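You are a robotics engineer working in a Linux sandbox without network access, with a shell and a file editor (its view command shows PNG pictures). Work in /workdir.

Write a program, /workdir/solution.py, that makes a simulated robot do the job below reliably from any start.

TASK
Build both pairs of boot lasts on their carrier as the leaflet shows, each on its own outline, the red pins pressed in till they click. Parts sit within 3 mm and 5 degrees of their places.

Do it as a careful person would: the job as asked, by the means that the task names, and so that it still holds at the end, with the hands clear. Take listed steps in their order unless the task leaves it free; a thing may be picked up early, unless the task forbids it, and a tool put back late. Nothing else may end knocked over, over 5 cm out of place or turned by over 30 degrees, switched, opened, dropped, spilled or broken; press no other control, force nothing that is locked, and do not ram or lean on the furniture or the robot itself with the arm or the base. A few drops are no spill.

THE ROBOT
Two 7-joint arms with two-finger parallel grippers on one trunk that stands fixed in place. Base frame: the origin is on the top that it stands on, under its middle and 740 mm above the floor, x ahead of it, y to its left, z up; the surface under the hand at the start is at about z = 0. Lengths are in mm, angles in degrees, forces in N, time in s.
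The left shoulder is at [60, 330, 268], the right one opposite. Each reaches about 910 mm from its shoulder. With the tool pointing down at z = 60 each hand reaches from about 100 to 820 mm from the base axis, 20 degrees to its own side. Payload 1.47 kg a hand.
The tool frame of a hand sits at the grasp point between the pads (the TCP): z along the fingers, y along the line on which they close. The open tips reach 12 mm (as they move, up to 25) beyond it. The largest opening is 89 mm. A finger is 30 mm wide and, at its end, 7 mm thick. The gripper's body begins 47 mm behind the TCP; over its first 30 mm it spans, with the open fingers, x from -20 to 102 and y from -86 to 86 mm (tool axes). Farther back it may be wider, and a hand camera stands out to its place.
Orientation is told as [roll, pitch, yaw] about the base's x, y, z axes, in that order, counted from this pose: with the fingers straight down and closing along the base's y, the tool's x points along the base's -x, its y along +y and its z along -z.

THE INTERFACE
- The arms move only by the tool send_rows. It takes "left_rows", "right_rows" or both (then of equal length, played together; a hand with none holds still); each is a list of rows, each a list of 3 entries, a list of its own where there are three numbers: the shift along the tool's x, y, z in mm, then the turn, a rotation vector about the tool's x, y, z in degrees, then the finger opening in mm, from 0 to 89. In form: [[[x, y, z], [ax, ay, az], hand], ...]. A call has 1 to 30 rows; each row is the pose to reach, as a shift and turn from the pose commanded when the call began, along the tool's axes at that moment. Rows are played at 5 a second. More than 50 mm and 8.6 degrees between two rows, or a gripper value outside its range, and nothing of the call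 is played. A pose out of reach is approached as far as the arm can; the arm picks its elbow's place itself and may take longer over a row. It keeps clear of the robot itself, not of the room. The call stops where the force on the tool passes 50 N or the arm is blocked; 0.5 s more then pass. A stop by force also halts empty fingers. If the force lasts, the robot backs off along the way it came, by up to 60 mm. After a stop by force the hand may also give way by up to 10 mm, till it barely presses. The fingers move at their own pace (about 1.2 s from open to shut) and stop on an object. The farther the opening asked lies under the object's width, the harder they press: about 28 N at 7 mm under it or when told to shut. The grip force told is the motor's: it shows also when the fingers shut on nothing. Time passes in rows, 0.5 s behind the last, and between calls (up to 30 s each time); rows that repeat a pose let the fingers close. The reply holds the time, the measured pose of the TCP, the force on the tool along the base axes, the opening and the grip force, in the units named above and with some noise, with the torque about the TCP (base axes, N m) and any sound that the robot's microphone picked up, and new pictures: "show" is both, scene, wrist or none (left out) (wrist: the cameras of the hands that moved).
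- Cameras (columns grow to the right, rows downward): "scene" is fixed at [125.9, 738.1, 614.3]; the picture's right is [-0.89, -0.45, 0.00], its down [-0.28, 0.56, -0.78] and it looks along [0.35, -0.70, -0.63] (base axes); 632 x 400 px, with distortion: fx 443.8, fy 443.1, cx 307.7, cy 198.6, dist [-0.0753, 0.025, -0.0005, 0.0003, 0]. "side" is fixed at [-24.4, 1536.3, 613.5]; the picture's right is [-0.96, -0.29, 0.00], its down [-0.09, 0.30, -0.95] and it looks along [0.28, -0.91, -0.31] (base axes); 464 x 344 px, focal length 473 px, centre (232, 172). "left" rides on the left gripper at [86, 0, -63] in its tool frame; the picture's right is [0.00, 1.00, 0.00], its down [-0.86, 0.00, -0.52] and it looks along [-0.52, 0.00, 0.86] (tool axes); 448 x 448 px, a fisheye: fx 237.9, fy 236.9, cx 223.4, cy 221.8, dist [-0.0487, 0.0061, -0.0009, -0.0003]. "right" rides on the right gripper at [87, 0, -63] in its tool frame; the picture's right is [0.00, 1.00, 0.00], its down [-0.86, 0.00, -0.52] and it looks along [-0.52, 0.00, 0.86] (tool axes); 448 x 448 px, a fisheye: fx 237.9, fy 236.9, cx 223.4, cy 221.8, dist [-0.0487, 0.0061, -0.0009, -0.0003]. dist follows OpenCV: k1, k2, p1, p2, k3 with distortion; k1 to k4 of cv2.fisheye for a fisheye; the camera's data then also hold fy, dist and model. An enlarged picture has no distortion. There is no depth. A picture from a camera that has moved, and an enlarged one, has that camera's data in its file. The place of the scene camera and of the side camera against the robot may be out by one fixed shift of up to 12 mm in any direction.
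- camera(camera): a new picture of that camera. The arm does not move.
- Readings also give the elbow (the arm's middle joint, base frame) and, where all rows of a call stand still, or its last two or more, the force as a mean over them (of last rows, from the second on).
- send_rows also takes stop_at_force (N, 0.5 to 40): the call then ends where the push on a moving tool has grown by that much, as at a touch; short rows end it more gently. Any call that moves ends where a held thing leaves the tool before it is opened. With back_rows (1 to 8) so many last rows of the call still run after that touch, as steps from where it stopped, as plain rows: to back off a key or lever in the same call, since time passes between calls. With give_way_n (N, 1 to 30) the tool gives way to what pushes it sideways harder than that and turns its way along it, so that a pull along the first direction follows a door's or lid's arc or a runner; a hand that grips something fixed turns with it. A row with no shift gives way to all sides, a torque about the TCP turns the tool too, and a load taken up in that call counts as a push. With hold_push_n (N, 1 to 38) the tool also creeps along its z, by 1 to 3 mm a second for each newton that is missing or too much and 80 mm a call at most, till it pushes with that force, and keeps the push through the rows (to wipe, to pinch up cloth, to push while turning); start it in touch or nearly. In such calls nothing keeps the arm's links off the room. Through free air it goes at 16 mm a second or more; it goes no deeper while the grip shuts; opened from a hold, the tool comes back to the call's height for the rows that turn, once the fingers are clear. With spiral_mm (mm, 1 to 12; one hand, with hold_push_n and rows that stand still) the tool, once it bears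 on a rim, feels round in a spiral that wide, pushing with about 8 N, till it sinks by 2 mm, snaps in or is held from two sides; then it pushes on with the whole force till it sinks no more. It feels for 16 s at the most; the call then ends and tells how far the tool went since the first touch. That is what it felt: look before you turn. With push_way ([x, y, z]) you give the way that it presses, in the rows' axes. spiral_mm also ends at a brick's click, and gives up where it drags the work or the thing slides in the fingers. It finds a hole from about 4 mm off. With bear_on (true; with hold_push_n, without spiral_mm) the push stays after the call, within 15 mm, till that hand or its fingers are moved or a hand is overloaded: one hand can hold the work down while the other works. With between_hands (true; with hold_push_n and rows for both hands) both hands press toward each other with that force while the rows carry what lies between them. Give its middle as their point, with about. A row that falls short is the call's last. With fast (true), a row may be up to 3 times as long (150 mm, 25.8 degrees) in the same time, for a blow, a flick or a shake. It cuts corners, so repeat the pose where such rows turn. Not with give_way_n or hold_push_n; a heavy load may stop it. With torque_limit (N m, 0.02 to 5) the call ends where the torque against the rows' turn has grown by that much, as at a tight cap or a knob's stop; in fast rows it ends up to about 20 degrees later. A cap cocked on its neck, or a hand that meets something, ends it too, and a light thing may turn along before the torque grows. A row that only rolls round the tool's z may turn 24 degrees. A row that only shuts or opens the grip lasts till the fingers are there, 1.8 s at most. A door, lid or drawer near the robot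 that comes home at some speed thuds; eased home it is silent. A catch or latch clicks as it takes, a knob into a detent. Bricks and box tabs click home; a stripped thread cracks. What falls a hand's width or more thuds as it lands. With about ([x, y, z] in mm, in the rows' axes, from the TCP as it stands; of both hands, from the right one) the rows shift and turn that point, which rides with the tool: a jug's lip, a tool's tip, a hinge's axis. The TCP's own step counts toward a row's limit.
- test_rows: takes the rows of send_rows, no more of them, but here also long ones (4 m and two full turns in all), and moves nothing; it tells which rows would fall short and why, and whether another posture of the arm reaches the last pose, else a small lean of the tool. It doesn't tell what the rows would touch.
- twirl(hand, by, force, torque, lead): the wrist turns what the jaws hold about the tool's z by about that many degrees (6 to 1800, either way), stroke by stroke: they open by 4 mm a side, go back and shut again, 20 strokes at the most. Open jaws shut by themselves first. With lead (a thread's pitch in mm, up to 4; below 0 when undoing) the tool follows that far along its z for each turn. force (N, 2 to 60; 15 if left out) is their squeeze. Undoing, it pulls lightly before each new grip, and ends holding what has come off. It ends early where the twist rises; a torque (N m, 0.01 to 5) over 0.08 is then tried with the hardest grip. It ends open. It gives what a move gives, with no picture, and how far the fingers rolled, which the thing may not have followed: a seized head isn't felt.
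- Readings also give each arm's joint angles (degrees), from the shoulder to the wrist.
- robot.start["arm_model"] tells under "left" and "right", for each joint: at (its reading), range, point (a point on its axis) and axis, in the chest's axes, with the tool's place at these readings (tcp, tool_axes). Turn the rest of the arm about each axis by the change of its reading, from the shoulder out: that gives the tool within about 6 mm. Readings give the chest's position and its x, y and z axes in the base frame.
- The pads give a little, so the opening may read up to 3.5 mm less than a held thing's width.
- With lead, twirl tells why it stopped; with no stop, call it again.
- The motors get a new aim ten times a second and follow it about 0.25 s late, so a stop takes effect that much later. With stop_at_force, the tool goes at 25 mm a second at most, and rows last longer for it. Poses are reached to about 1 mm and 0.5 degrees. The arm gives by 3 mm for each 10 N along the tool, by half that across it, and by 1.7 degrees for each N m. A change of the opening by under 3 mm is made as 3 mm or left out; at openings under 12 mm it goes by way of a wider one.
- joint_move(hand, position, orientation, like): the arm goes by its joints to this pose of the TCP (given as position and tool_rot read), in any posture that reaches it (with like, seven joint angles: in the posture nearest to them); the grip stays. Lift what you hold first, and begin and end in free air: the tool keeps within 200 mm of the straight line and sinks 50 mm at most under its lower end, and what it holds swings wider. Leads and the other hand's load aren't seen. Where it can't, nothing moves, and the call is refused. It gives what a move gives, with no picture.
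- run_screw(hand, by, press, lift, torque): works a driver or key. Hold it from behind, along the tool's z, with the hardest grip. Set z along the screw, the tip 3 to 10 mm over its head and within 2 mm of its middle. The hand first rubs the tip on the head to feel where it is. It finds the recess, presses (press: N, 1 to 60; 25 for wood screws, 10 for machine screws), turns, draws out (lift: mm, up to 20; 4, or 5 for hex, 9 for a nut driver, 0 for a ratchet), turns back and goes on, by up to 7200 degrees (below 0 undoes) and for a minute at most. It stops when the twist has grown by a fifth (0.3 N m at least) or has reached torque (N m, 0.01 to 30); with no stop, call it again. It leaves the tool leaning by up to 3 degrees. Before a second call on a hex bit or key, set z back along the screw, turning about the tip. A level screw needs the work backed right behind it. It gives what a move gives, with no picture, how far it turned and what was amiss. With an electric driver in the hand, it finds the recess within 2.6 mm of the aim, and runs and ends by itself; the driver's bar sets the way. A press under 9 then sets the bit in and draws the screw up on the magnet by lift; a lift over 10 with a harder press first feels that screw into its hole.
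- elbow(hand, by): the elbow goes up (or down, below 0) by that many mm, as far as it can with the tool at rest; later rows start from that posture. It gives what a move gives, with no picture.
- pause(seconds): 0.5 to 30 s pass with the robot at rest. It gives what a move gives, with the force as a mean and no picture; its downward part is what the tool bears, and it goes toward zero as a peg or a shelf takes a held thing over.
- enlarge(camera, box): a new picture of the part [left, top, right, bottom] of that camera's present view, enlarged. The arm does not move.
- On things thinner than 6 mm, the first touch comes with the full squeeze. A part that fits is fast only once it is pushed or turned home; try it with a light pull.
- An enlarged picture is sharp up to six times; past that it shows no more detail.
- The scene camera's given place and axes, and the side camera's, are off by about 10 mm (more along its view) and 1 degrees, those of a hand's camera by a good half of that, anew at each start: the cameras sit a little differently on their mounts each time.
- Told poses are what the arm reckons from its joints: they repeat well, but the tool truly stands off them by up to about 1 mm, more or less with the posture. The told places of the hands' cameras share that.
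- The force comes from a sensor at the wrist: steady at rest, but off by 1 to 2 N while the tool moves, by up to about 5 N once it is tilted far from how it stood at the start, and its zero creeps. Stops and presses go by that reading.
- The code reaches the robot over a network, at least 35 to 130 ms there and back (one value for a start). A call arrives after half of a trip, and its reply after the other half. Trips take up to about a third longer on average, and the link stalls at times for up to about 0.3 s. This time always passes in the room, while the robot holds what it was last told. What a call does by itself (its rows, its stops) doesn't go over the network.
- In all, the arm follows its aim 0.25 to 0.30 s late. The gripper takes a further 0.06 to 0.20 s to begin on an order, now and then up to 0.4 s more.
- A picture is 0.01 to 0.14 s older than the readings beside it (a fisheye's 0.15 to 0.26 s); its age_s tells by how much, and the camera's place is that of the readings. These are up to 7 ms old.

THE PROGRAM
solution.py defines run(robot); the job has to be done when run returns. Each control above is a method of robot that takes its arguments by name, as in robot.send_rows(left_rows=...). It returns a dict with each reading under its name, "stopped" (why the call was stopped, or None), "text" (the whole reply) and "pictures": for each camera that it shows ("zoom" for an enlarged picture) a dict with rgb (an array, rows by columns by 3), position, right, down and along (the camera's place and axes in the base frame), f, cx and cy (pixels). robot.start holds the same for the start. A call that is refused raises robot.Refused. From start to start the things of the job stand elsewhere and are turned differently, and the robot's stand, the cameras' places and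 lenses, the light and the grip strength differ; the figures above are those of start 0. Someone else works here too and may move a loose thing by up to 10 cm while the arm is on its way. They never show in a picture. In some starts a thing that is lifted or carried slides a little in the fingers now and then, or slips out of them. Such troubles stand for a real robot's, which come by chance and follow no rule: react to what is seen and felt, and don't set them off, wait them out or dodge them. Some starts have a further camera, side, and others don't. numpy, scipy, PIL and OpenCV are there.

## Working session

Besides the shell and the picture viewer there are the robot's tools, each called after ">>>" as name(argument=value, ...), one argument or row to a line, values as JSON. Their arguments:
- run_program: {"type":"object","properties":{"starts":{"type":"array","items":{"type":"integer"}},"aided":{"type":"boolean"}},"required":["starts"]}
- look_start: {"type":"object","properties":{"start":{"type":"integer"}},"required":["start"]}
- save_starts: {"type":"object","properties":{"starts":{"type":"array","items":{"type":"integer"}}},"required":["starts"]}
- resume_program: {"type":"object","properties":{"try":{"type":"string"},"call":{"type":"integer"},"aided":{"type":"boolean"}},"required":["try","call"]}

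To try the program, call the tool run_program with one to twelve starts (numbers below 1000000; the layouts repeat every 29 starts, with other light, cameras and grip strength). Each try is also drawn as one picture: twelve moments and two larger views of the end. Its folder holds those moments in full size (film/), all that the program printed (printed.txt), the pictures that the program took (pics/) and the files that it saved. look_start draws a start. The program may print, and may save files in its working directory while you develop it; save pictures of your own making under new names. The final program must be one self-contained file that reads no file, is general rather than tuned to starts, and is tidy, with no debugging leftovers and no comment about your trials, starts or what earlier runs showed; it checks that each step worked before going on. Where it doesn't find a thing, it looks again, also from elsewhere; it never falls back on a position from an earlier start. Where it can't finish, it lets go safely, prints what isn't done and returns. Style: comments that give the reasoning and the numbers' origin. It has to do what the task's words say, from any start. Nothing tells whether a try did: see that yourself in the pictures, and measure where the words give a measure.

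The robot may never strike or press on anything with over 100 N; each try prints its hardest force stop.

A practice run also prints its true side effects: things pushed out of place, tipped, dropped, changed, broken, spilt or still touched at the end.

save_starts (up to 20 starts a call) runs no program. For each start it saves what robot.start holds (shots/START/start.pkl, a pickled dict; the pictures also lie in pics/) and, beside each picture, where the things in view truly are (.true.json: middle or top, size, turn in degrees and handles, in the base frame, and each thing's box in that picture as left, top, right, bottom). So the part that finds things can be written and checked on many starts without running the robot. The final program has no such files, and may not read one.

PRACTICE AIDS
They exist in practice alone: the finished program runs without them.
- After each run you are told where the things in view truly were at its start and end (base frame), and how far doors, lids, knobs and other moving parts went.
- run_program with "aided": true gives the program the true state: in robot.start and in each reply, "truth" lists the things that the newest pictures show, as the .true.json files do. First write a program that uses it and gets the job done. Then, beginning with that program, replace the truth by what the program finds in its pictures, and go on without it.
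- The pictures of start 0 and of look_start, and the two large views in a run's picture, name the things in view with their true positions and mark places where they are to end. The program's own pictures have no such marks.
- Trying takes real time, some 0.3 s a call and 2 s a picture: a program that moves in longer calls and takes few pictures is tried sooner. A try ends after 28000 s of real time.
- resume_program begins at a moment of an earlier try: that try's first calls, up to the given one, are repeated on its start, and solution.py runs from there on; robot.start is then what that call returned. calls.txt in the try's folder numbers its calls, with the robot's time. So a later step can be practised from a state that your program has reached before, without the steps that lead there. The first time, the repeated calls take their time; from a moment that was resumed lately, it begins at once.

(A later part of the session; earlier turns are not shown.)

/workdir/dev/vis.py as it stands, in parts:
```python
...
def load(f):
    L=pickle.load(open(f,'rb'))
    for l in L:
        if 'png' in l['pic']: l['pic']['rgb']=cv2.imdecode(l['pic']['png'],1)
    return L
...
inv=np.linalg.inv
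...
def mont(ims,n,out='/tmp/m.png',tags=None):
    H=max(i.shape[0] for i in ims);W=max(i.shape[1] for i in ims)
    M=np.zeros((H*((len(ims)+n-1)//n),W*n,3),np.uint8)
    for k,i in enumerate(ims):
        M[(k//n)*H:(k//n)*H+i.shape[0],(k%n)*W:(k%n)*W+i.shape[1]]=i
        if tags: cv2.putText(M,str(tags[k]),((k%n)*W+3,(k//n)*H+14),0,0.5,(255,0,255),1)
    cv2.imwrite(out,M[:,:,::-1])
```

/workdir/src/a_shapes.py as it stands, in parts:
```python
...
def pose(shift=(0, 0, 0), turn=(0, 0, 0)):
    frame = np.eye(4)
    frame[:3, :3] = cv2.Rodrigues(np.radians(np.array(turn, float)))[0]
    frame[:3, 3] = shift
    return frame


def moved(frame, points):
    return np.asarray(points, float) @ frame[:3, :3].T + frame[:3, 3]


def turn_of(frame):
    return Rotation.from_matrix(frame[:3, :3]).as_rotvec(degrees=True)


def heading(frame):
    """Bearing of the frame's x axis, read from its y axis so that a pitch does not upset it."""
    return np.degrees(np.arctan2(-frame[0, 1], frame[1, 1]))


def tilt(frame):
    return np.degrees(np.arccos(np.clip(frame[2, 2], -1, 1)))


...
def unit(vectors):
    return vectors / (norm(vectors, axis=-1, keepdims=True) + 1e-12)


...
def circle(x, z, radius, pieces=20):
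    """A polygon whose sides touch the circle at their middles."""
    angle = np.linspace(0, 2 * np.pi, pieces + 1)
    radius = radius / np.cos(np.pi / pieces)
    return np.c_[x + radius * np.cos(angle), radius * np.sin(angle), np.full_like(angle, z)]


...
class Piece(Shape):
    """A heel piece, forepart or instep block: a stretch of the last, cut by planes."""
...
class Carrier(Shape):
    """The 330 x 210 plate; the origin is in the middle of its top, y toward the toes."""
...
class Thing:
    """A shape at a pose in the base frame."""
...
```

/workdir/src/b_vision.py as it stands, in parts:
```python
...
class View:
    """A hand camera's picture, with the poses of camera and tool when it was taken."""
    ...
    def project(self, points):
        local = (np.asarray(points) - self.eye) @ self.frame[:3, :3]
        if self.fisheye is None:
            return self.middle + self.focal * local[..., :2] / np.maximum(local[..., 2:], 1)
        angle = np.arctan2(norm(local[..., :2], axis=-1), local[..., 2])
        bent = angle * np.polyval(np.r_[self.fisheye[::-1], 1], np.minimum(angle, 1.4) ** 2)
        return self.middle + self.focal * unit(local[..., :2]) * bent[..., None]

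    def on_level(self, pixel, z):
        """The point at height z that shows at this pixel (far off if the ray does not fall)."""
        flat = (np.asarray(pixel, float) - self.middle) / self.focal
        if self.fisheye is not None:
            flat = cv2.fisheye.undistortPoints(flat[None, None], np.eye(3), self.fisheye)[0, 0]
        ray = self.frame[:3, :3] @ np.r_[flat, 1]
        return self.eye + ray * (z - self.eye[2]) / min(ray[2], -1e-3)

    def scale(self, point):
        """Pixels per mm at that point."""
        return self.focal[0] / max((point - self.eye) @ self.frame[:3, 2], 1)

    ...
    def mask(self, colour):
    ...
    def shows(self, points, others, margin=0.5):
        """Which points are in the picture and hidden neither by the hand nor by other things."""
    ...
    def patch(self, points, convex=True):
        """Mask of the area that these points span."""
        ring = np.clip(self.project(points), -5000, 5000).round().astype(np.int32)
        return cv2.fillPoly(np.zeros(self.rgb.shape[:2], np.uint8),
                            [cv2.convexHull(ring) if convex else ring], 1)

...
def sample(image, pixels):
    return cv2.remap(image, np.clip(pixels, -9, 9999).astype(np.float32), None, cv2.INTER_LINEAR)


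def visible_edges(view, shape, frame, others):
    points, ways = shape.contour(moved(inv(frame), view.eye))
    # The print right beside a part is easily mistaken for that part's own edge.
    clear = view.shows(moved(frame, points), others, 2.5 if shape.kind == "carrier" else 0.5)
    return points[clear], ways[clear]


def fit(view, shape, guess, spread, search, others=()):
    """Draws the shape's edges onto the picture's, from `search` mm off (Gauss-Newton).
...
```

```bash
cd /workdir && cat dev/e4.py && ls runs runs/* | head -80 && ls shots/0 shots/0/* && cat mont.py && cat dev/vw.py
```

```text
def run(robot):
    b=Bot(robot); h='right'; W=np.array([400,-90,330.])
    try:
        b.move(h,[400,-280,280],rpy2R([0,0,-90])); b.move(h,[400,-280,280],rpy2R([0,0,-175]))
        b.move('left',[400,250,330],rpy2R([0,0,0]))
        p,R=b.aim('left',W-[0,0,10],-60,0,270); b.move('left',p,R,hold=2)
        for n,c,yaw,dx,z,w,cz,rad in[('yh',[530,-230],7,7,36,40,37,50),('bi',[431,-247],6,6,26,52,20,38),('bf',[332,-373],10,-18,30,58,20,66),('yf',[306,-269],12,-11,29,54,20,60),('pin',[399,-307],9,8,60,10,24,30)]:
            F=Rz(yaw); G=np.r_[c,5]+F@[dx,0,z]; R=rpy2R([0,0,yaw+180]); cen=R.T@(np.r_[c,5+cz]-G)
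            b.move(h,G*[1,1,0]+[0,0,150],R,grip=w+18,hold=2); b.zoom(h,np.r_[c,5+cz],rad,n+'_pre')
            b.move(h,G,stop_at_force=8,hold=1); b.show(h,n+' down')
            b.move(h,G,grip=0,hold=5); b.show(h,'grip'); b.zoom(h,G+R@cen,rad,n+'_grip')
            b.move(h,G+[0,0,130],step=20,hold=3); b.show(h,'up'); b.zoom(h,b.cmd[h][0]+R@cen,rad,n+'_held')
            ax=np.array([np.sin(np.radians(60)),np.cos(np.radians(60)),0])
            for y,t in[(-150,0),(-195,0),(-240,0),(-240,45),(-195,45),(-150,65),(-105,30)]:
                Q=Rot.from_rotvec(ax*t,degrees=True).as_matrix()@rpy2R([0,0,y]); b.move(h,W,Q,hold=2)
                p,Q=b.pose(h); b.zoom('left',p+Q@cen,rad,f'{n}_{y}_{t}')
            b.move(h,G+[0,0,130],R,hold=2); b.zoom(h,b.cmd[h][0]+R@cen,rad,n+'_held2')
            if n=='pin':
                for i in range(6):
                    b.cmd[h]=b.pose(h); b.move(h,G+[.3*(i//3),0,130],R,hold=1); b.show(h,'corr')
            b.move(h,G+[0,0,25]); b.move(h,G,stop_at_force=6); b.show(h,'back'); b.move(h,b.cmd[h][0],grip=w+18,hold=4); b.move(h,G*[1,1,0]+[0,0,150])
    finally: b.dump()
runs:
003_start0
004_start0
005_start0
006_start1
008_start1

runs/003_start0:
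calls.txt
film.png
printed.txt
solution.py

runs/004_start0:
calls.txt
film.png
printed.txt
solution.py

runs/005_start0:
calls.txt
film.png
printed.txt
solution.py

runs/006_start1:
calls.txt
film
film.png
pics
printed.txt
solution.py

runs/008_start1:
calls.txt
film
film.png
pics
printed.txt
solution.py
shots/0/start.pkl

shots/0:
pics
start.pkl

shots/0/pics:
000_left.json
000_left.png
000_left.true.json
000_right.json
000_right.png
000_right.true.json
000_scene.json
000_scene.png
000_scene.true.json
000_side.json
000_side.png
000_side.true.json
import sys,cv2,numpy as np
# usage: mont.py out ncols scale files...
out=sys.argv[1]; n=int(sys.argv[2]); sc=float(sys.argv[3]); fs=sys.argv[4:]
ims=[cv2.imread(f) for f in fs]
ims=[cv2.resize(i,None,fx=sc,fy=sc,interpolation=cv2.INTER_CUBIC) for i in ims]
H=max(i.shape[0] for i in ims);W=max(i.shape[1] for i in ims)
M=np.zeros((H*((len(ims)+n-1)//n),W*n,3),np.uint8)
for k,i in enumerate(ims):
    M[(k//n)*H:(k//n)*H+i.shape[0],(k%n)*W:(k%n)*W+i.shape[1]]=i
    cv2.putText(M,fs[k].split('/')[-1][:-4],((k%n)*W+3,(k//n)*H+14),0,0.5,(255,0,255),1)
cv2.imwrite(out,M)
import sys,pickle,cv2,numpy as np,re
# usage: vw.py log.pkl regex ncols scale [out]
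sys.path.insert(0,'/workdir/dev'); from vis import load; L=load(sys.argv[1]); n=int(sys.argv[3]); sc=float(sys.argv[4])
it=[(i,l) for i,l in enumerate(L) if re.search(sys.argv[2],l['tag'])]
ims=[cv2.resize(l['pic']['rgb'],None,fx=sc,fy=sc,interpolation=cv2.INTER_CUBIC if sc>1 else cv2.INTER_AREA) for i,l in it]
H=max(i.shape[0] for i in ims);W=max(i.shape[1] for i in ims)
M=np.zeros((H*((len(ims)+n-1)//n),W*n,3),np.uint8)
for k,i in enumerate(ims):
    M[(k//n)*H:(k//n)*H+i.shape[0],(k%n)*W:(k%n)*W+i.shape[1]]=i
    cv2.putText(M,f"{it[k][0]} {it[k][1]['tag']}",((k%n)*W+3,(k//n)*H+14),0,0.5,(255,0,255),1)
cv2.imwrite(sys.argv[5] if len(sys.argv)>5 else '/tmp/m.png',M[:,:,::-1])
```

View /workdir/start0/pics/000_scene.png

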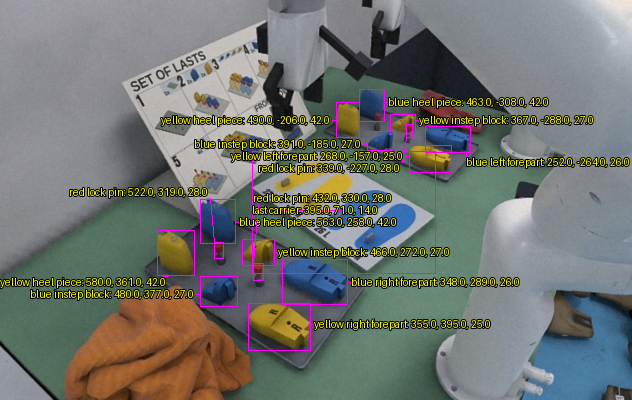

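View /workdir/start0/pics/000_right.png

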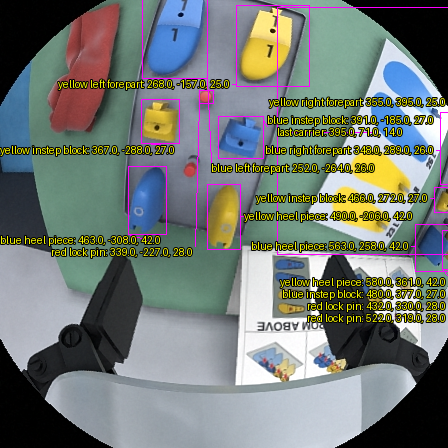

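```bash
cd /workdir && python3 dev/vw.py data/008.pkl '_pre|_held$' 5 0.7 && python3 -c "
import sys; sys.path.insert(0,'dev')
import pickle
from vis import *
for f in ['004_start0','005_start0','006','008']:
    L=load('data/'+f+'.pkl'); print(f,[l['tag'] for l in L][:70], L[0].keys())
c=pickle.load(open('data/cal2.pkl','rb')); print(c[2])
print({k:v for k,v in L[0]['pic'].items() if k not in('rgb','png')})
s=pickle.load(open('shots/1/start.pkl','rb')); print(s.keys()); print({k:v for k,v in s['pictures']['right'].items() if k!='rgb'}); print(s['text'])
"; cat shots/1/pics/000_right.true.json | head -c 900
```

```text
004_start0 ['leaf', 'leaf', 'leaf', 'leaf', 'leaf', 'leaf', 'car', 'carz', 'car', 'carz', 'car', 'carz', 'car', 'carz', 'car', 'carz', 'car', 'carz', 'car', 'carz'] dict_keys(['tag', 'hand', 'pic', 'pose', 'truth', 'w', 'joints'])
005_start0 ['yh_30_59', 'bh_30_59', 'bi_30_59', 'yi_30_59', 'yh_-15_35', 'bh_-15_35', 'bi_-15_35', 'yi_-15_35', 'yh_-60_59', 'bh_-60_59', 'bi_-60_59', 'yi_-60_59', 'yh_-105_35', 'bh_-105_35', 'bi_-105_35', 'yi_-105_35', 'yh_-105_88', 'bh_-105_88', 'bi_-105_88', 'yi_-105_88', 'yh_-150_59', 'bh_-150_59', 'bi_-150_59', 'yi_-150_59', 'yh_-195_55', 'bh_-195_55', 'bi_-195_55', 'yi_-195_55', 'yh_-240_59', 'bh_-240_59', 'bi_-240_59', 'yi_-240_59', 'yh_-285_35', 'bh_-285_35', 'bi_-285_35', 'yi_-285_35', 'yh_-285_70', 'bh_-285_70', 'bi_-285_70', 'yi_-285_70', 'pin_-285_35', 'yf_-285_35', 'bf_-285_35', 'pin_-240_59', 'yf_-240_59', 'bf_-240_59', 'pin_-195_40', 'yf_-195_40', 'bf_-195_40', 'pin_-150_59', 'yf_-150_59', 'bf_-150_59', 'pin_-105_88', 'yf_-105_88', 'bf_-105_88', 'pin_-105_35', 'yf_-105_35', 'bf_-105_35', 'pin_-60_59', 'yf_-60_59', 'bf_-60_59', 'pin_-15_50', 'yf_-15_50', 'bf_-15_50', 'pin_20_59', 'yf_20_59', 'bf_20_59'] dict_keys(['tag',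 'hand', 'pic', 'pose', 'truth', 'w', 'joints'])
006 ['car', 'carz', 'car', 'carz', 'peg', 'car', 'carz', 'peg', 'car', 'carz', 'car', 'carz', 'peg', 'car', 'carz', 'car', 'carz', 'peg', 'car', 'carz', 'peg', 'car', 'carz', 'car', 'carz', 'car', 'carz', 'car', 'carz', 'car', 'carz', 'car', 'carz', 'car', 'carz', 'car', 'carz', 'car', 'carz', 'car', 'carz', 'hand', 'hand', 'fin89', 'own89', 'fin70', 'own70', 'fin55', 'own55', 'fin40', 'own40', 'fin25', 'own25', 'fin14', 'own14', 'fin0', 'own0', 'hand', 'finside'] dict_keys(['tag', 'hand', 'pic', 'pose', 'truth', 'poses', 'ws', 'w', 'joints'])
008 ['yh_pre', 'yh_grip', 'yh_held', 'yh_-150_0', 'yh_-195_0', 'yh_-240_0', 'yh_-240_45', 'yh_-195_45', 'yh_-150_65', 'yh_-105_30', 'yh_held2', 'bi_pre', 'bi_grip', 'bi_held', 'bi_-150_0', 'bi_-195_0', 'bi_-240_0', 'bi_-240_45', 'bi_-195_45', 'bi_-150_65', 'bi_-105_30', 'bi_held2', 'bf_pre', 'bf_grip', 'bf_held', 'bf_-150_0', 'bf_-195_0', 'bf_-240_0', 'bf_-240_45', 'bf_-195_45', 'bf_-150_65', 'bf_-105_30', 'bf_held2', 'yf_pre', 'yf_grip', 'yf_held', 'yf_-150_0', 'yf_-195_0', 'yf_-240_0', 'yf_-240_45', 'yf_-195_45', 'yf_-150_65', 'yf_-105_30', 'yf_held2', 'pin_pre', 'pin_grip', 'pin_held', 'pin_-150_0', 'pin_-195_0', 'pin_-240_0', 'pin_-240_45', 'pin_-195_45', 'pin_-150_65', 'pin_-105_30', 'pin_held2'] dict_keys(['tag', 'hand', 'pic', 'pose', 'truth', 'poses', 'ws', 'w', 'joints'])
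{'left': (array([[ 9.99989151e-01, -4.12188697e-03,  2.16963607e-03,
         2.97679516e+00],
       [ 4.11423387e-03,  9.99985341e-01,  3.52008790e-03,
        -3.72115992e+00],
       [-2.18411367e-03, -3.51112332e-03,  9.99991451e-01,
         2.84910599e+00],
       [ 0.00000000e+00,  0.00000000e+00,  0.00000000e+00,
         1.00000000e+00]]), array([[ 1.81849615e-01,  9.83326353e-01,  0.00000000e+00,
         4.06181098e+02],
       [-9.83326353e-01,  1.81849615e-01, -0.00000000e+00,
        -1.07103878e+00],
       [-0.00000000e+00,  0.00000000e+00,  1.00000000e+00,
         1.23485798e+01],
       [ 0.00000000e+00,  0.00000000e+00,  0.00000000e+00,
         1.00000000e+00]])), 'right': (array([[ 9.99881221e-01, -1.45259318e-02,  5.15185418e-03,
         2.30255123e+00],
       [ 1.45449784e-02,  9.99887448e-01, -3.67904126e-03,
        -3.90100658e+00],
       [-5.09783283e-03,  3.75353788e-03,  9.99979961e-01,
         4.37868612e+00],
       [ 0.00000000e+00,  0.00000000e+00,  0.00000000e+00,
         1.00000000e+00]]), array([[ 1.81380059e-01,  9.83413074e-01,  0.00000000e+00,
         4.06754472e+02],
       [-9.83413074e-01,  1.81380059e-01, -0.00000000e+00,
        -1.11969506e+00],
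       [-0.00000000e+00,  0.00000000e+00,  1.00000000e+00,
         1.15691552e+01],
       [ 0.00000000e+00,  0.00000000e+00,  0.00000000e+00,
         1.00000000e+00]]))}
{'position': array([ 622.9, -218.5,  211. ]), 'right': array([ 0.1235, -0.9924, -0.0015]), 'down': array([-0.8482, -0.1063,  0.5188]), 'along': array([-0.515 , -0.0628, -0.8549]), 'f': 861.3, 'cx': 223.3, 'cy': 257.2, 'age_s': 0.181}
dict_keys(['stopped', 'text', 'time_s', 'left_position', 'left_tool_rot', 'left_wrist_force', 'left_wrist_torque', 'left_grip_width', 'left_grasp_force', 'left_joint angles', 'left_elbow', 'right_position', 'right_tool_rot', 'right_wrist_force', 'right_wrist_torque', 'right_grip_width', 'right_grasp_force', 'right_joint angles', 'right_elbow', 'chest position', 'chest axes', 'pictures', 'arm_model'])
{'position': array([ 325.9, -209.8,  340.6]), 'right': array([1.e-03, 1.e+00, 3.e-04]), 'down': array([ 0.8556, -0.001 ,  0.5177]), 'along': array([ 5.177e-01, -4.000e-04, -8.556e-01]), 'f': 237.9, 'cx': 223.4, 'cy': 221.8, 'fy': 236.9, 'dist': array([-0.0487,  0.0061, -0.0009, -0.0003]), 'model': 'fisheye', 'age_s': 0.191}
time_s: 0.0
left_position: [368.9, 130.6, 311.5]
left_tool_rot: [0.0, 0.0, 0.0]
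left_wrist_force: [0.0, 0.0, 0.0]
left_wrist_torque: [0.0, 0.0, 0.0]
left_grip_width: 88.9
left_grasp_force: 0.1
left_joint angles: [43.6, -22.0, -8.9, 124.6, -3.4, 77.2, -143.9]
left_elbow: [21.1, 378.2, 559.3]
right_position: [412.6, -210.0, 278.9]
right_tool_rot: [0.0, 0.0, 0.0]
right_wrist_force: [0.0, 0.0, 0.0]
right_wrist_torque: [0.0, 0.0, 0.0]
right_grip_width: 88.9
right_grasp_force: 0.0
right_joint angles: [65.1, -27.2, -38.6, 128.3, -17.3, 74.2, -145.5]
right_elbow: [49.0, -432.0, 547.0]
chest position: [-0.1, -0.0, 268.1]
chest axes: [[1.0, 0.0001, 0.0], [-0.0001, 1.0, 0.0], [0.0, 0.0, 1.0]]
{"time_s": 0.0, "things": [{"name": "last carrier", "centre": [406.0, -1.0, 14.0], "size": [330.0, 210.0, 28.0], "yaw": -79.0, "tilt": 0, "foot_top_z": [0.0, 28.0], "box": [238, 59, 437, 231]}, {"name": "yellow heel piece", "centre": [443.0, 336.0, 42.0], "size": [54.0, 40.0, 74.0], "yaw": 14.0, "tilt": 0, "foot_top_z": [5.0, 79.0], "box": [445, 178, 471, 215]}, {"name": "yellow left forepart", "centre": [306.0, -269.0, 25.0], "size": [102.0, 54.0, 41.0], "yaw": 12.0, "tilt": 0, "foot_top_z": [5.0, 46.0], "box": [138, 46, 198, 126]}, {"name": "yellow instep block", "centre": [362.0, 216.0, 27.0], "size": [51.0, 47.0, 44.0], "yaw": 14.0, "tilt": 0, "foot_top_z": [5.0, 49.0], "box": [420, 133, 452, 171]}, {"name": "yellow heel piece", "centre": [530.0, -230.0, 42.0], "size": [54.0, 40.0, 74.0], "yaw": 7.0, "tilt": 0, "foot_top_z": [5.0, 79.0], "box": [196, 211, 223, 268]}, {"name": "yellow
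```

View /tmp/m.png

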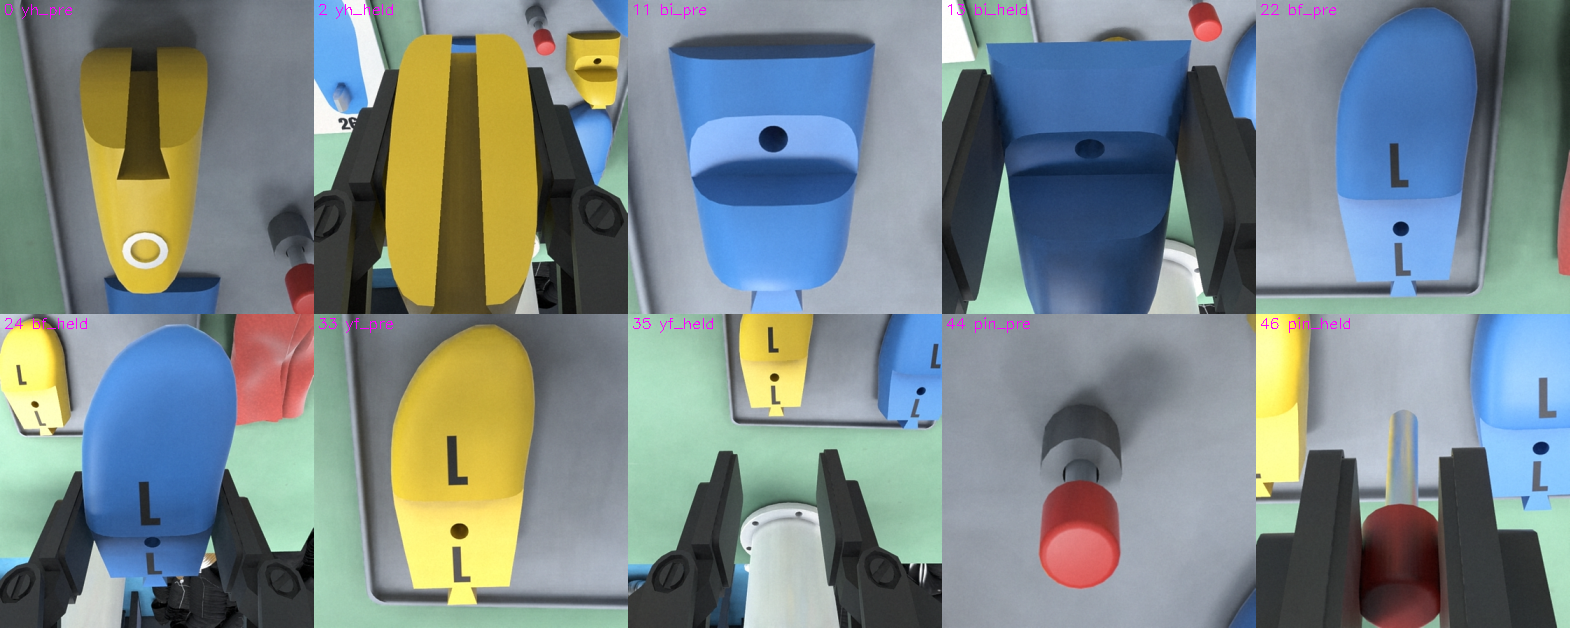

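```bash
cd /workdir && cat >> src/b_vision.py <<'EOF'
# Which way is up, in a part's frame, in each pose in which it can rest on a flat top (the
# stable faces of its convex hull).
RESTS = {
    "heel piece": [(0, 0, 1), (0.09, 0.99, -0.08), (0.09, -0.99, -0.08), (-1, 0, 0), (1, 0, 0),
                   (0, 0, -1)],
    "forepart": [(0, 0, 1), (0, 0.95, -0.3), (0, -0.95, -0.3), (-0.2, 0, -0.98), (0.17, 0, -0.99)],
    "instep block": [(0, 0, 1), (-0.66, 0, -0.75), (0.07, 0.97, -0.2), (0.07, -0.97, -0.2),
                     (1, 0, 0), (0.85, 0.5, 0), (0.85, -0.5, 0)],
    "pin": [(0, 0, 1), (0.99, 0, 0.13), (0, 0, -1)]}
LYING = (8, 8, 3, 2, 2, 12)         # how far a resting thing may be from where it was expected


def righted(up):
    """The least turn that makes this direction point upward."""
    axis = unit(np.cross(up, (0, 0, 1)) + (1e-6, 0, 0))
    return pose(turn=axis * np.degrees(np.arccos(unit(np.array(up, float))[2])))


def evidence(view, colour, things):
    """Map of the picture: 1 for colour that no known thing explains, 0 where one does, else -1."""
    explained = np.zeros(view.rgb.shape[:2], np.uint8)
    for thing in things:
        if thing.shape.kind == "carrier":
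            peg = np.mgrid[-10:11:20, -4:5:8, 0:17:16].reshape(3, -1).T + (PEG_X, 0, 0)
            areas = [area for seat, (hue, ring) in zip(thing.shape.seats, thing.shape.outlines)
                     for area in (ring, moved(seat, peg)) if hue == colour]
        else:
            areas = [thing.shape.painted] * (thing.shape.colour == colour)
        for area in areas:
            grown = area + 3 * unit(area - area.mean(0))
            explained |= view.patch(moved(thing.frame, grown))
    explained = cv2.dilate(explained, np.ones((3, 3)))
    return np.where(view.mask(colour), 1.0 - explained, -1.0).astype(np.float32)


def likeness(view, thing, others):
    """How well the picture's colour bears the thing out: there within it, absent round it."""
    points = moved(thing.frame, thing.shape.painted)
    middle, inner = points.mean(0), points + 0.25 * (points.mean(0) - points)
    inner = inner[view.shows(inner, others)]
    if len(inner) < 0.2 * len(points):
        return 0.0
    return float(sample(view.mask(thing.shape.colour), view.project(inner)[None]).mean())


def recognise(view, spot, shapes, things):
    """The part, of these shapes, that best explains the coloured patch at the spot, or None."""
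    shrink = max(view.scale(spot) * (0.7 if shapes[0].kind == "pin" else 1.5), 1)
    score_map = cv2.resize(evidence(view, shapes[0].colour, things), None, fx=1 / shrink,
                           fy=1 / shrink, interpolation=cv2.INTER_AREA)
    pixel = view.project(spot)
    guesses = []
    for shape in shapes:
        for up in RESTS[shape.kind]:
            rest = righted(up) @ pose(-shape.painted.mean(0))
            height = TRAY_Z - moved(rest, shape.corners)[:, 2].min()
            place = view.on_level(pixel, height)
            ranked = []
            for yaw in range(0, 360, 360 if shape.kind == "pin" and up[0] == 0 else 15):
                frame = pose(place, (0, 0, yaw)) @ rest
                ring = view.project(moved(frame, shape.painted)) / shrink
                corner = ring.min(0)
                stencil = cv2.fillConvexPoly(
                    np.zeros(np.ceil(ring.max(0) - corner + 1).astype(int)[::-1], np.float32),
                    cv2.convexHull((ring - corner).round().astype(np.int32)), 1)
                match = cv2.filter2D(score_map, -1, stencil, anchor=(0, 0),
                                     borderType=cv2.BORDER_CONSTANT)
                _, score, _, found = cv2.minMaxLoc(match)
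                frame[:3, 3] = view.on_level(pixel + (found - corner) * shrink, height)
                ranked.append((score, shape, frame))
            ranked.sort(key=lambda guess: -guess[0])
            guesses += ranked if shape.kind == "pin" else ranked[:4]
    guesses.sort(key=lambda guess: -guess[0])
    best, best_score = None, 0.0
    for score, shape, frame in guesses[:26]:
        if score < 0.8 * guesses[0][0]:
            break
        frame, share = fit(view, shape, frame, (8, 8, 6, 5, 5, 15), 2 if shape.kind == "pin" else 5,
                           things)
        if share > best_score:
            best, best_score = Thing(shape, frame), share
    return best, best_score


EOF
cat > dev/lib.py <<'EOF'
# loads the program's pieces for offline tests
import sys,glob,pickle,time,re
sys.path.insert(0,'/workdir/dev')
for _f in sorted(glob.glob('/workdir/src/*.py')): exec(compile(open(_f).read(),_f,'exec'))
from vis import load,mont
np.set_printoptions(precision=2,suppress=True,linewidth=170)
def told(c):
    M=np.eye(4); U,_,W=np.linalg.svd(np.array([c['right'],c['down'],c['along']]).T); M[:3,:3]=U@W; M[:3,3]=c['position']; return M
def oldview(l,D):
    tool=np.eye(4); tool[:3,3],tool[:3,:3]=l['pose']
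    v=View(l['pic'],tool,inv(tool)@told(l['pic'])@D,l['w']); v.tag=l['tag']; return v
def overlay(v,things,others=(),sc=1,im=None,col=(255,0,255)):
    if im is None: im=cv2.resize(v.rgb,None,fx=sc,fy=sc,interpolation=cv2.INTER_CUBIC)
    for t in things:
        p,w=visible_edges(v,t.shape,t.frame,[o for o in list(things)+list(others) if o is not t])
        for u in (v.project(moved(t.frame,p))+.5)*sc-.5: cv2.circle(im,tuple((u*16).round().astype(int).tolist()),12,col,-1,cv2.LINE_AA,4)
    return im
SH={c:[Piece('heel piece',c),Piece('instep block',c),Piece('forepart',c,'left'),Piece('forepart',c,'right')] for c in('yellow','blue')}; SH['red']=[Pin()]
CAR=Carrier()
def desc(f): return f"{f[:3,3]} yaw {heading(f):.1f} tilt {tilt(f):.1f}"
EOF
cat > dev/t1.py <<'EOF'
from lib import *
cal=pickle.load(open('/workdir/data/cal2.pkl','rb'))[2]
L=load('/workdir/data/008.pkl'); ims=[];tags=[]
for n,col,cz in[('yh','yellow',42),('bi','blue',27),('bf','blue',25),('yf','yellow',25),('pin','red',45)]:
    vs={l['tag'].split('_')[1]:oldview(l,cal['right'][0]) for l in L if re.match(n+'_(pre|grip|held)',l['tag'])}
    v=vs['pre']; m=v.mask(col); k,lab,st,ce=cv2.connectedComponentsWithStats(m); i=1+st[1:,4].argmax()
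    t=time.time(); th,sc=recognise(v,v.on_level(ce[i],cz),SH[col],[]); print(n,th.shape.name,desc(th.frame),sc,time.time()-t)
    ims.append(overlay(v,[th]));tags.append(n)
    hold=inv(vs['grip'].tool)@th.frame; print('  exp',hold[:3,3])
    for k in('grip','held','held2'):
        v=vs[k]; t=time.time(); f,s=fit(v,th.shape,v.tool@hold,(3,3,3,4,4,4),4); d=inv(hold)@inv(v.tool)@f
        print('  ',k,d[:3,3],turn_of(d),round(s,2),round(time.time()-t,2),likeness(v,Thing(th.shape,f),[]))
        if k=='held': ims.append(overlay(v,[Thing(th.shape,f)]));tags.append(k)
mont(ims,4,tags=tags)
EOF
cd dev && python3 t1.py
```

```text
yh yellow heel piece [ 522.89 -227.35    6.74] yaw 5.8 tilt 71.7 0.4230769230769231 0.6845028400421143
  exp [-14.1   -3.67  34.09]
   grip [ 0.58 -0.16  2.44] [ 0.   -0.9  -0.97] 0.18 0.03 0.9585798816568047
   held [-0.16  0.17  2.54] [ 0.44 -0.44 -1.17] 0.2 0.03 0.960552268244576
   held2 [ 2.56 -0.47  3.39] [-0.43 -2.63 -0.39] 0.2 0.03 0.9526627218934911
bi blue instep block [ 432.53 -235.8    46.53] yaw 3.6 tilt 7.2 0.4965034965034965 0.5414116382598877
  exp [ -3.19 -11.2  -15.43]
   grip [ 0. -0.  0.] [-0.  0.  0.] 0.0 0.0 0.0
   held [ 0. -0.  0.] [-0. -0. -0.] 0.0 0.0 0.0
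   held2 [ 0.  0. -0.] [-0.  0. -0.] 0.0 0.0 0.0
bf blue heel piece [ 345.28 -373.58   51.21] yaw -168.0 tilt 171.1 0.19834710743801653 0.7517795562744141
  exp [ 30.83   2.69 -16.07]
   grip [-1.74 -2.12  0.43] [-0.02 -0.58 -2.55] 0.3 0.02 0.9527896995708155
   held [-1.48 -2.75  0.  ] [-2.17  0.24 -3.03] 0.29 0.02 0.9592274678111588
   held2 [-0.54 -2.12  0.19] [-0.2  -0.57 -2.24] 0.3 0.02 0.9527896995708155
yf yellow left forepart [ 325.16 -265.37   32.88] yaw 17.9 tilt 7.8 0.20408163265306123 0.7234196662902832
  exp [30.66  0.46  1.07]
   grip [ 1.19 -2.92 -0.17] [-2.31 -1.93  6.83] 0.27 0.02 0.0
   held [ 0.04  1.96 -0.01] [-0.81  0.   -3.21] 0.03 0.03 0.0
   held2 [ 0.49  1.5  -0.42] [-1.34 -0.11 -2.76] 0.04 0.04 0.0
pin red pin [ 402.37 -304.16   51.8 ] yaw 1.2 tilt 6.2 0.36666666666666664 0.1394634246826172
  exp [-4.36 -1.52 13.  ]
   grip [ 0. -0.  0.] [ 0. -0. -0.] 0.0 0.0 0.0
   held [0. 0. 0.] [ 0. -0. -0.] 0.0 0.0 0.0
   held2 [-0.  0.  0.] [ 0. -0. -0.] 0.0 0.0 0.0
```

View /tmp/m.png

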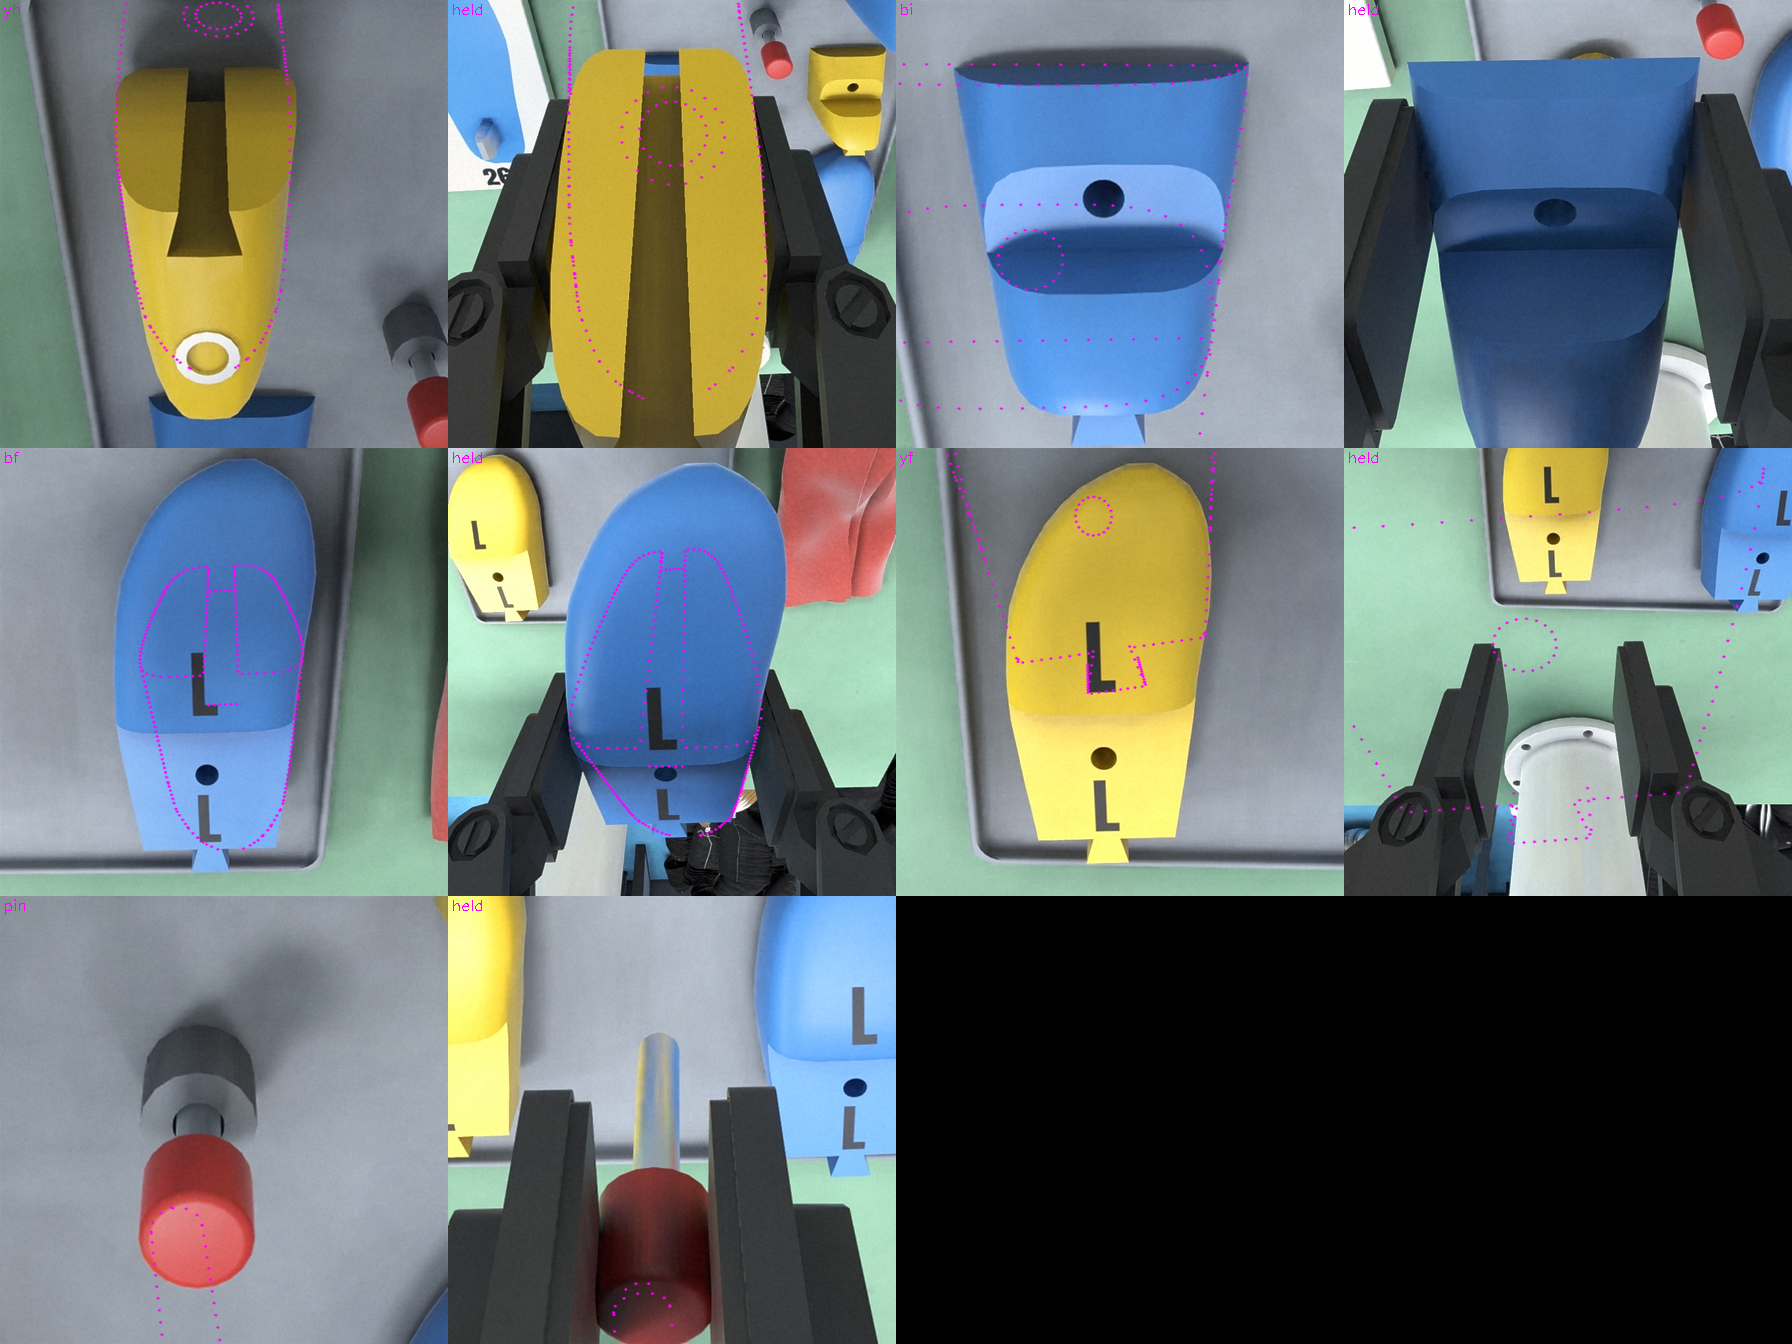

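```bash
cd /workdir && python3 - <<'EOF'
s=open('src/b_vision.py').read()
s=s.replace("""                frame[:3, 3] = view.on_level(pixel + (found - corner) * shrink, height)
                ranked.append((score, shape, frame))""","""                shift = view.on_level(pixel + (found - corner) * shrink, height) - place
                ranked.append((score, shape, pose(shift) @ frame))""")
open('src/b_vision.py','w').write(s)
EOF
cd dev && python3 t1.py
```

```text
yh yellow heel piece [ 556.8  -226.36    4.48] yaw 7.3 tilt 0.2 0.9668874172185431 0.7257335186004639
  exp [19.68 -0.46 36.29]
   grip [ 0.04 -0.39  0.09] [ 0.07 -0.33 -0.7 ] 0.85 0.03 1.0
   held [ 0.24 -0.5   0.29] [ 0.08 -0.35 -0.84] 0.86 0.03 1.0
   held2 [ 0.3  -0.47  0.23] [ 0.13 -0.56 -0.7 ] 0.88 0.03 1.0
bi blue instep block [ 413.66 -248.97  -25.83] yaw 6.2 tilt 0.3 0.8810408921933085 0.720261812210083
  exp [-23.46  -0.07  56.89]
   grip [ 0.92 -0.19  0.59] [-0.27 -0.24 -0.22] 0.75 0.02 0.9261083743842364
   held [ 0.86 -0.32  0.61] [-0.44 -0.2   0.13] 0.75 0.02 0.9753694581280788
   held2 [1.08 0.01 0.52] [-0.15 -0.53 -0.07] 0.73 0.04 0.9852216748768473
bf blue left forepart [ 280.17 -380.45    6.17] yaw 10.3 tilt 4.1 0.7068273092369478 0.8006463050842285
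  exp [-34.42  -1.43  29.09]
   grip [ 1.34 -1.73  0.82] [-0.12 -0.98 -0.09] 0.88 0.02 0.9918533604887984
   held [ 0.81 -1.82  0.85] [-0.16 -0.75 -0.13] 0.91 0.02 0.9918533604887984
   held2 [ 1.33 -1.83  0.81] [-0.24 -0.68 -0.15] 0.92 0.02 0.9918533604887984
yf yellow left forepart [ 263.41 -276.69    3.67] yaw 12.4 tilt 0.6 0.7560975609756098 0.8286044597625732
  exp [-32.04  -1.47  30.39]
   grip [ 0.68 -1.04  1.05] [ 0.01 -0.44 -0.98] 0.71 0.02 0.9922928709055877
   held [-1.   -0.54  0.3 ] [-0.29 -0.06 -1.18] 0.05 0.02 0.15777262180974477
   held2 [ 0.15 -1.73 -0.04] [-0.23  0.62 -0.1 ] 0.01 0.02 0.11208791208791209
pin red pin [ 397.64 -307.41    4.75] yaw -8.5 tilt 2.7 0.9238095238095239 0.1641252040863037
  exp [-9.63  1.02 60.03]
   grip [-4.43 -0.83  2.23] [-3.67  9.6  -0.17] 0.83 0.02 0.8019323671497585
   held [ 0.42  0.86 -0.52] [ 0.08 -2.24 -0.04] 1.0 0.02 0.9082125603864735
   held2 [ 0.52  0.95 -0.78] [ 0.21 -2.15 -0.06] 1.0 0.03 0.9855072463768116
```

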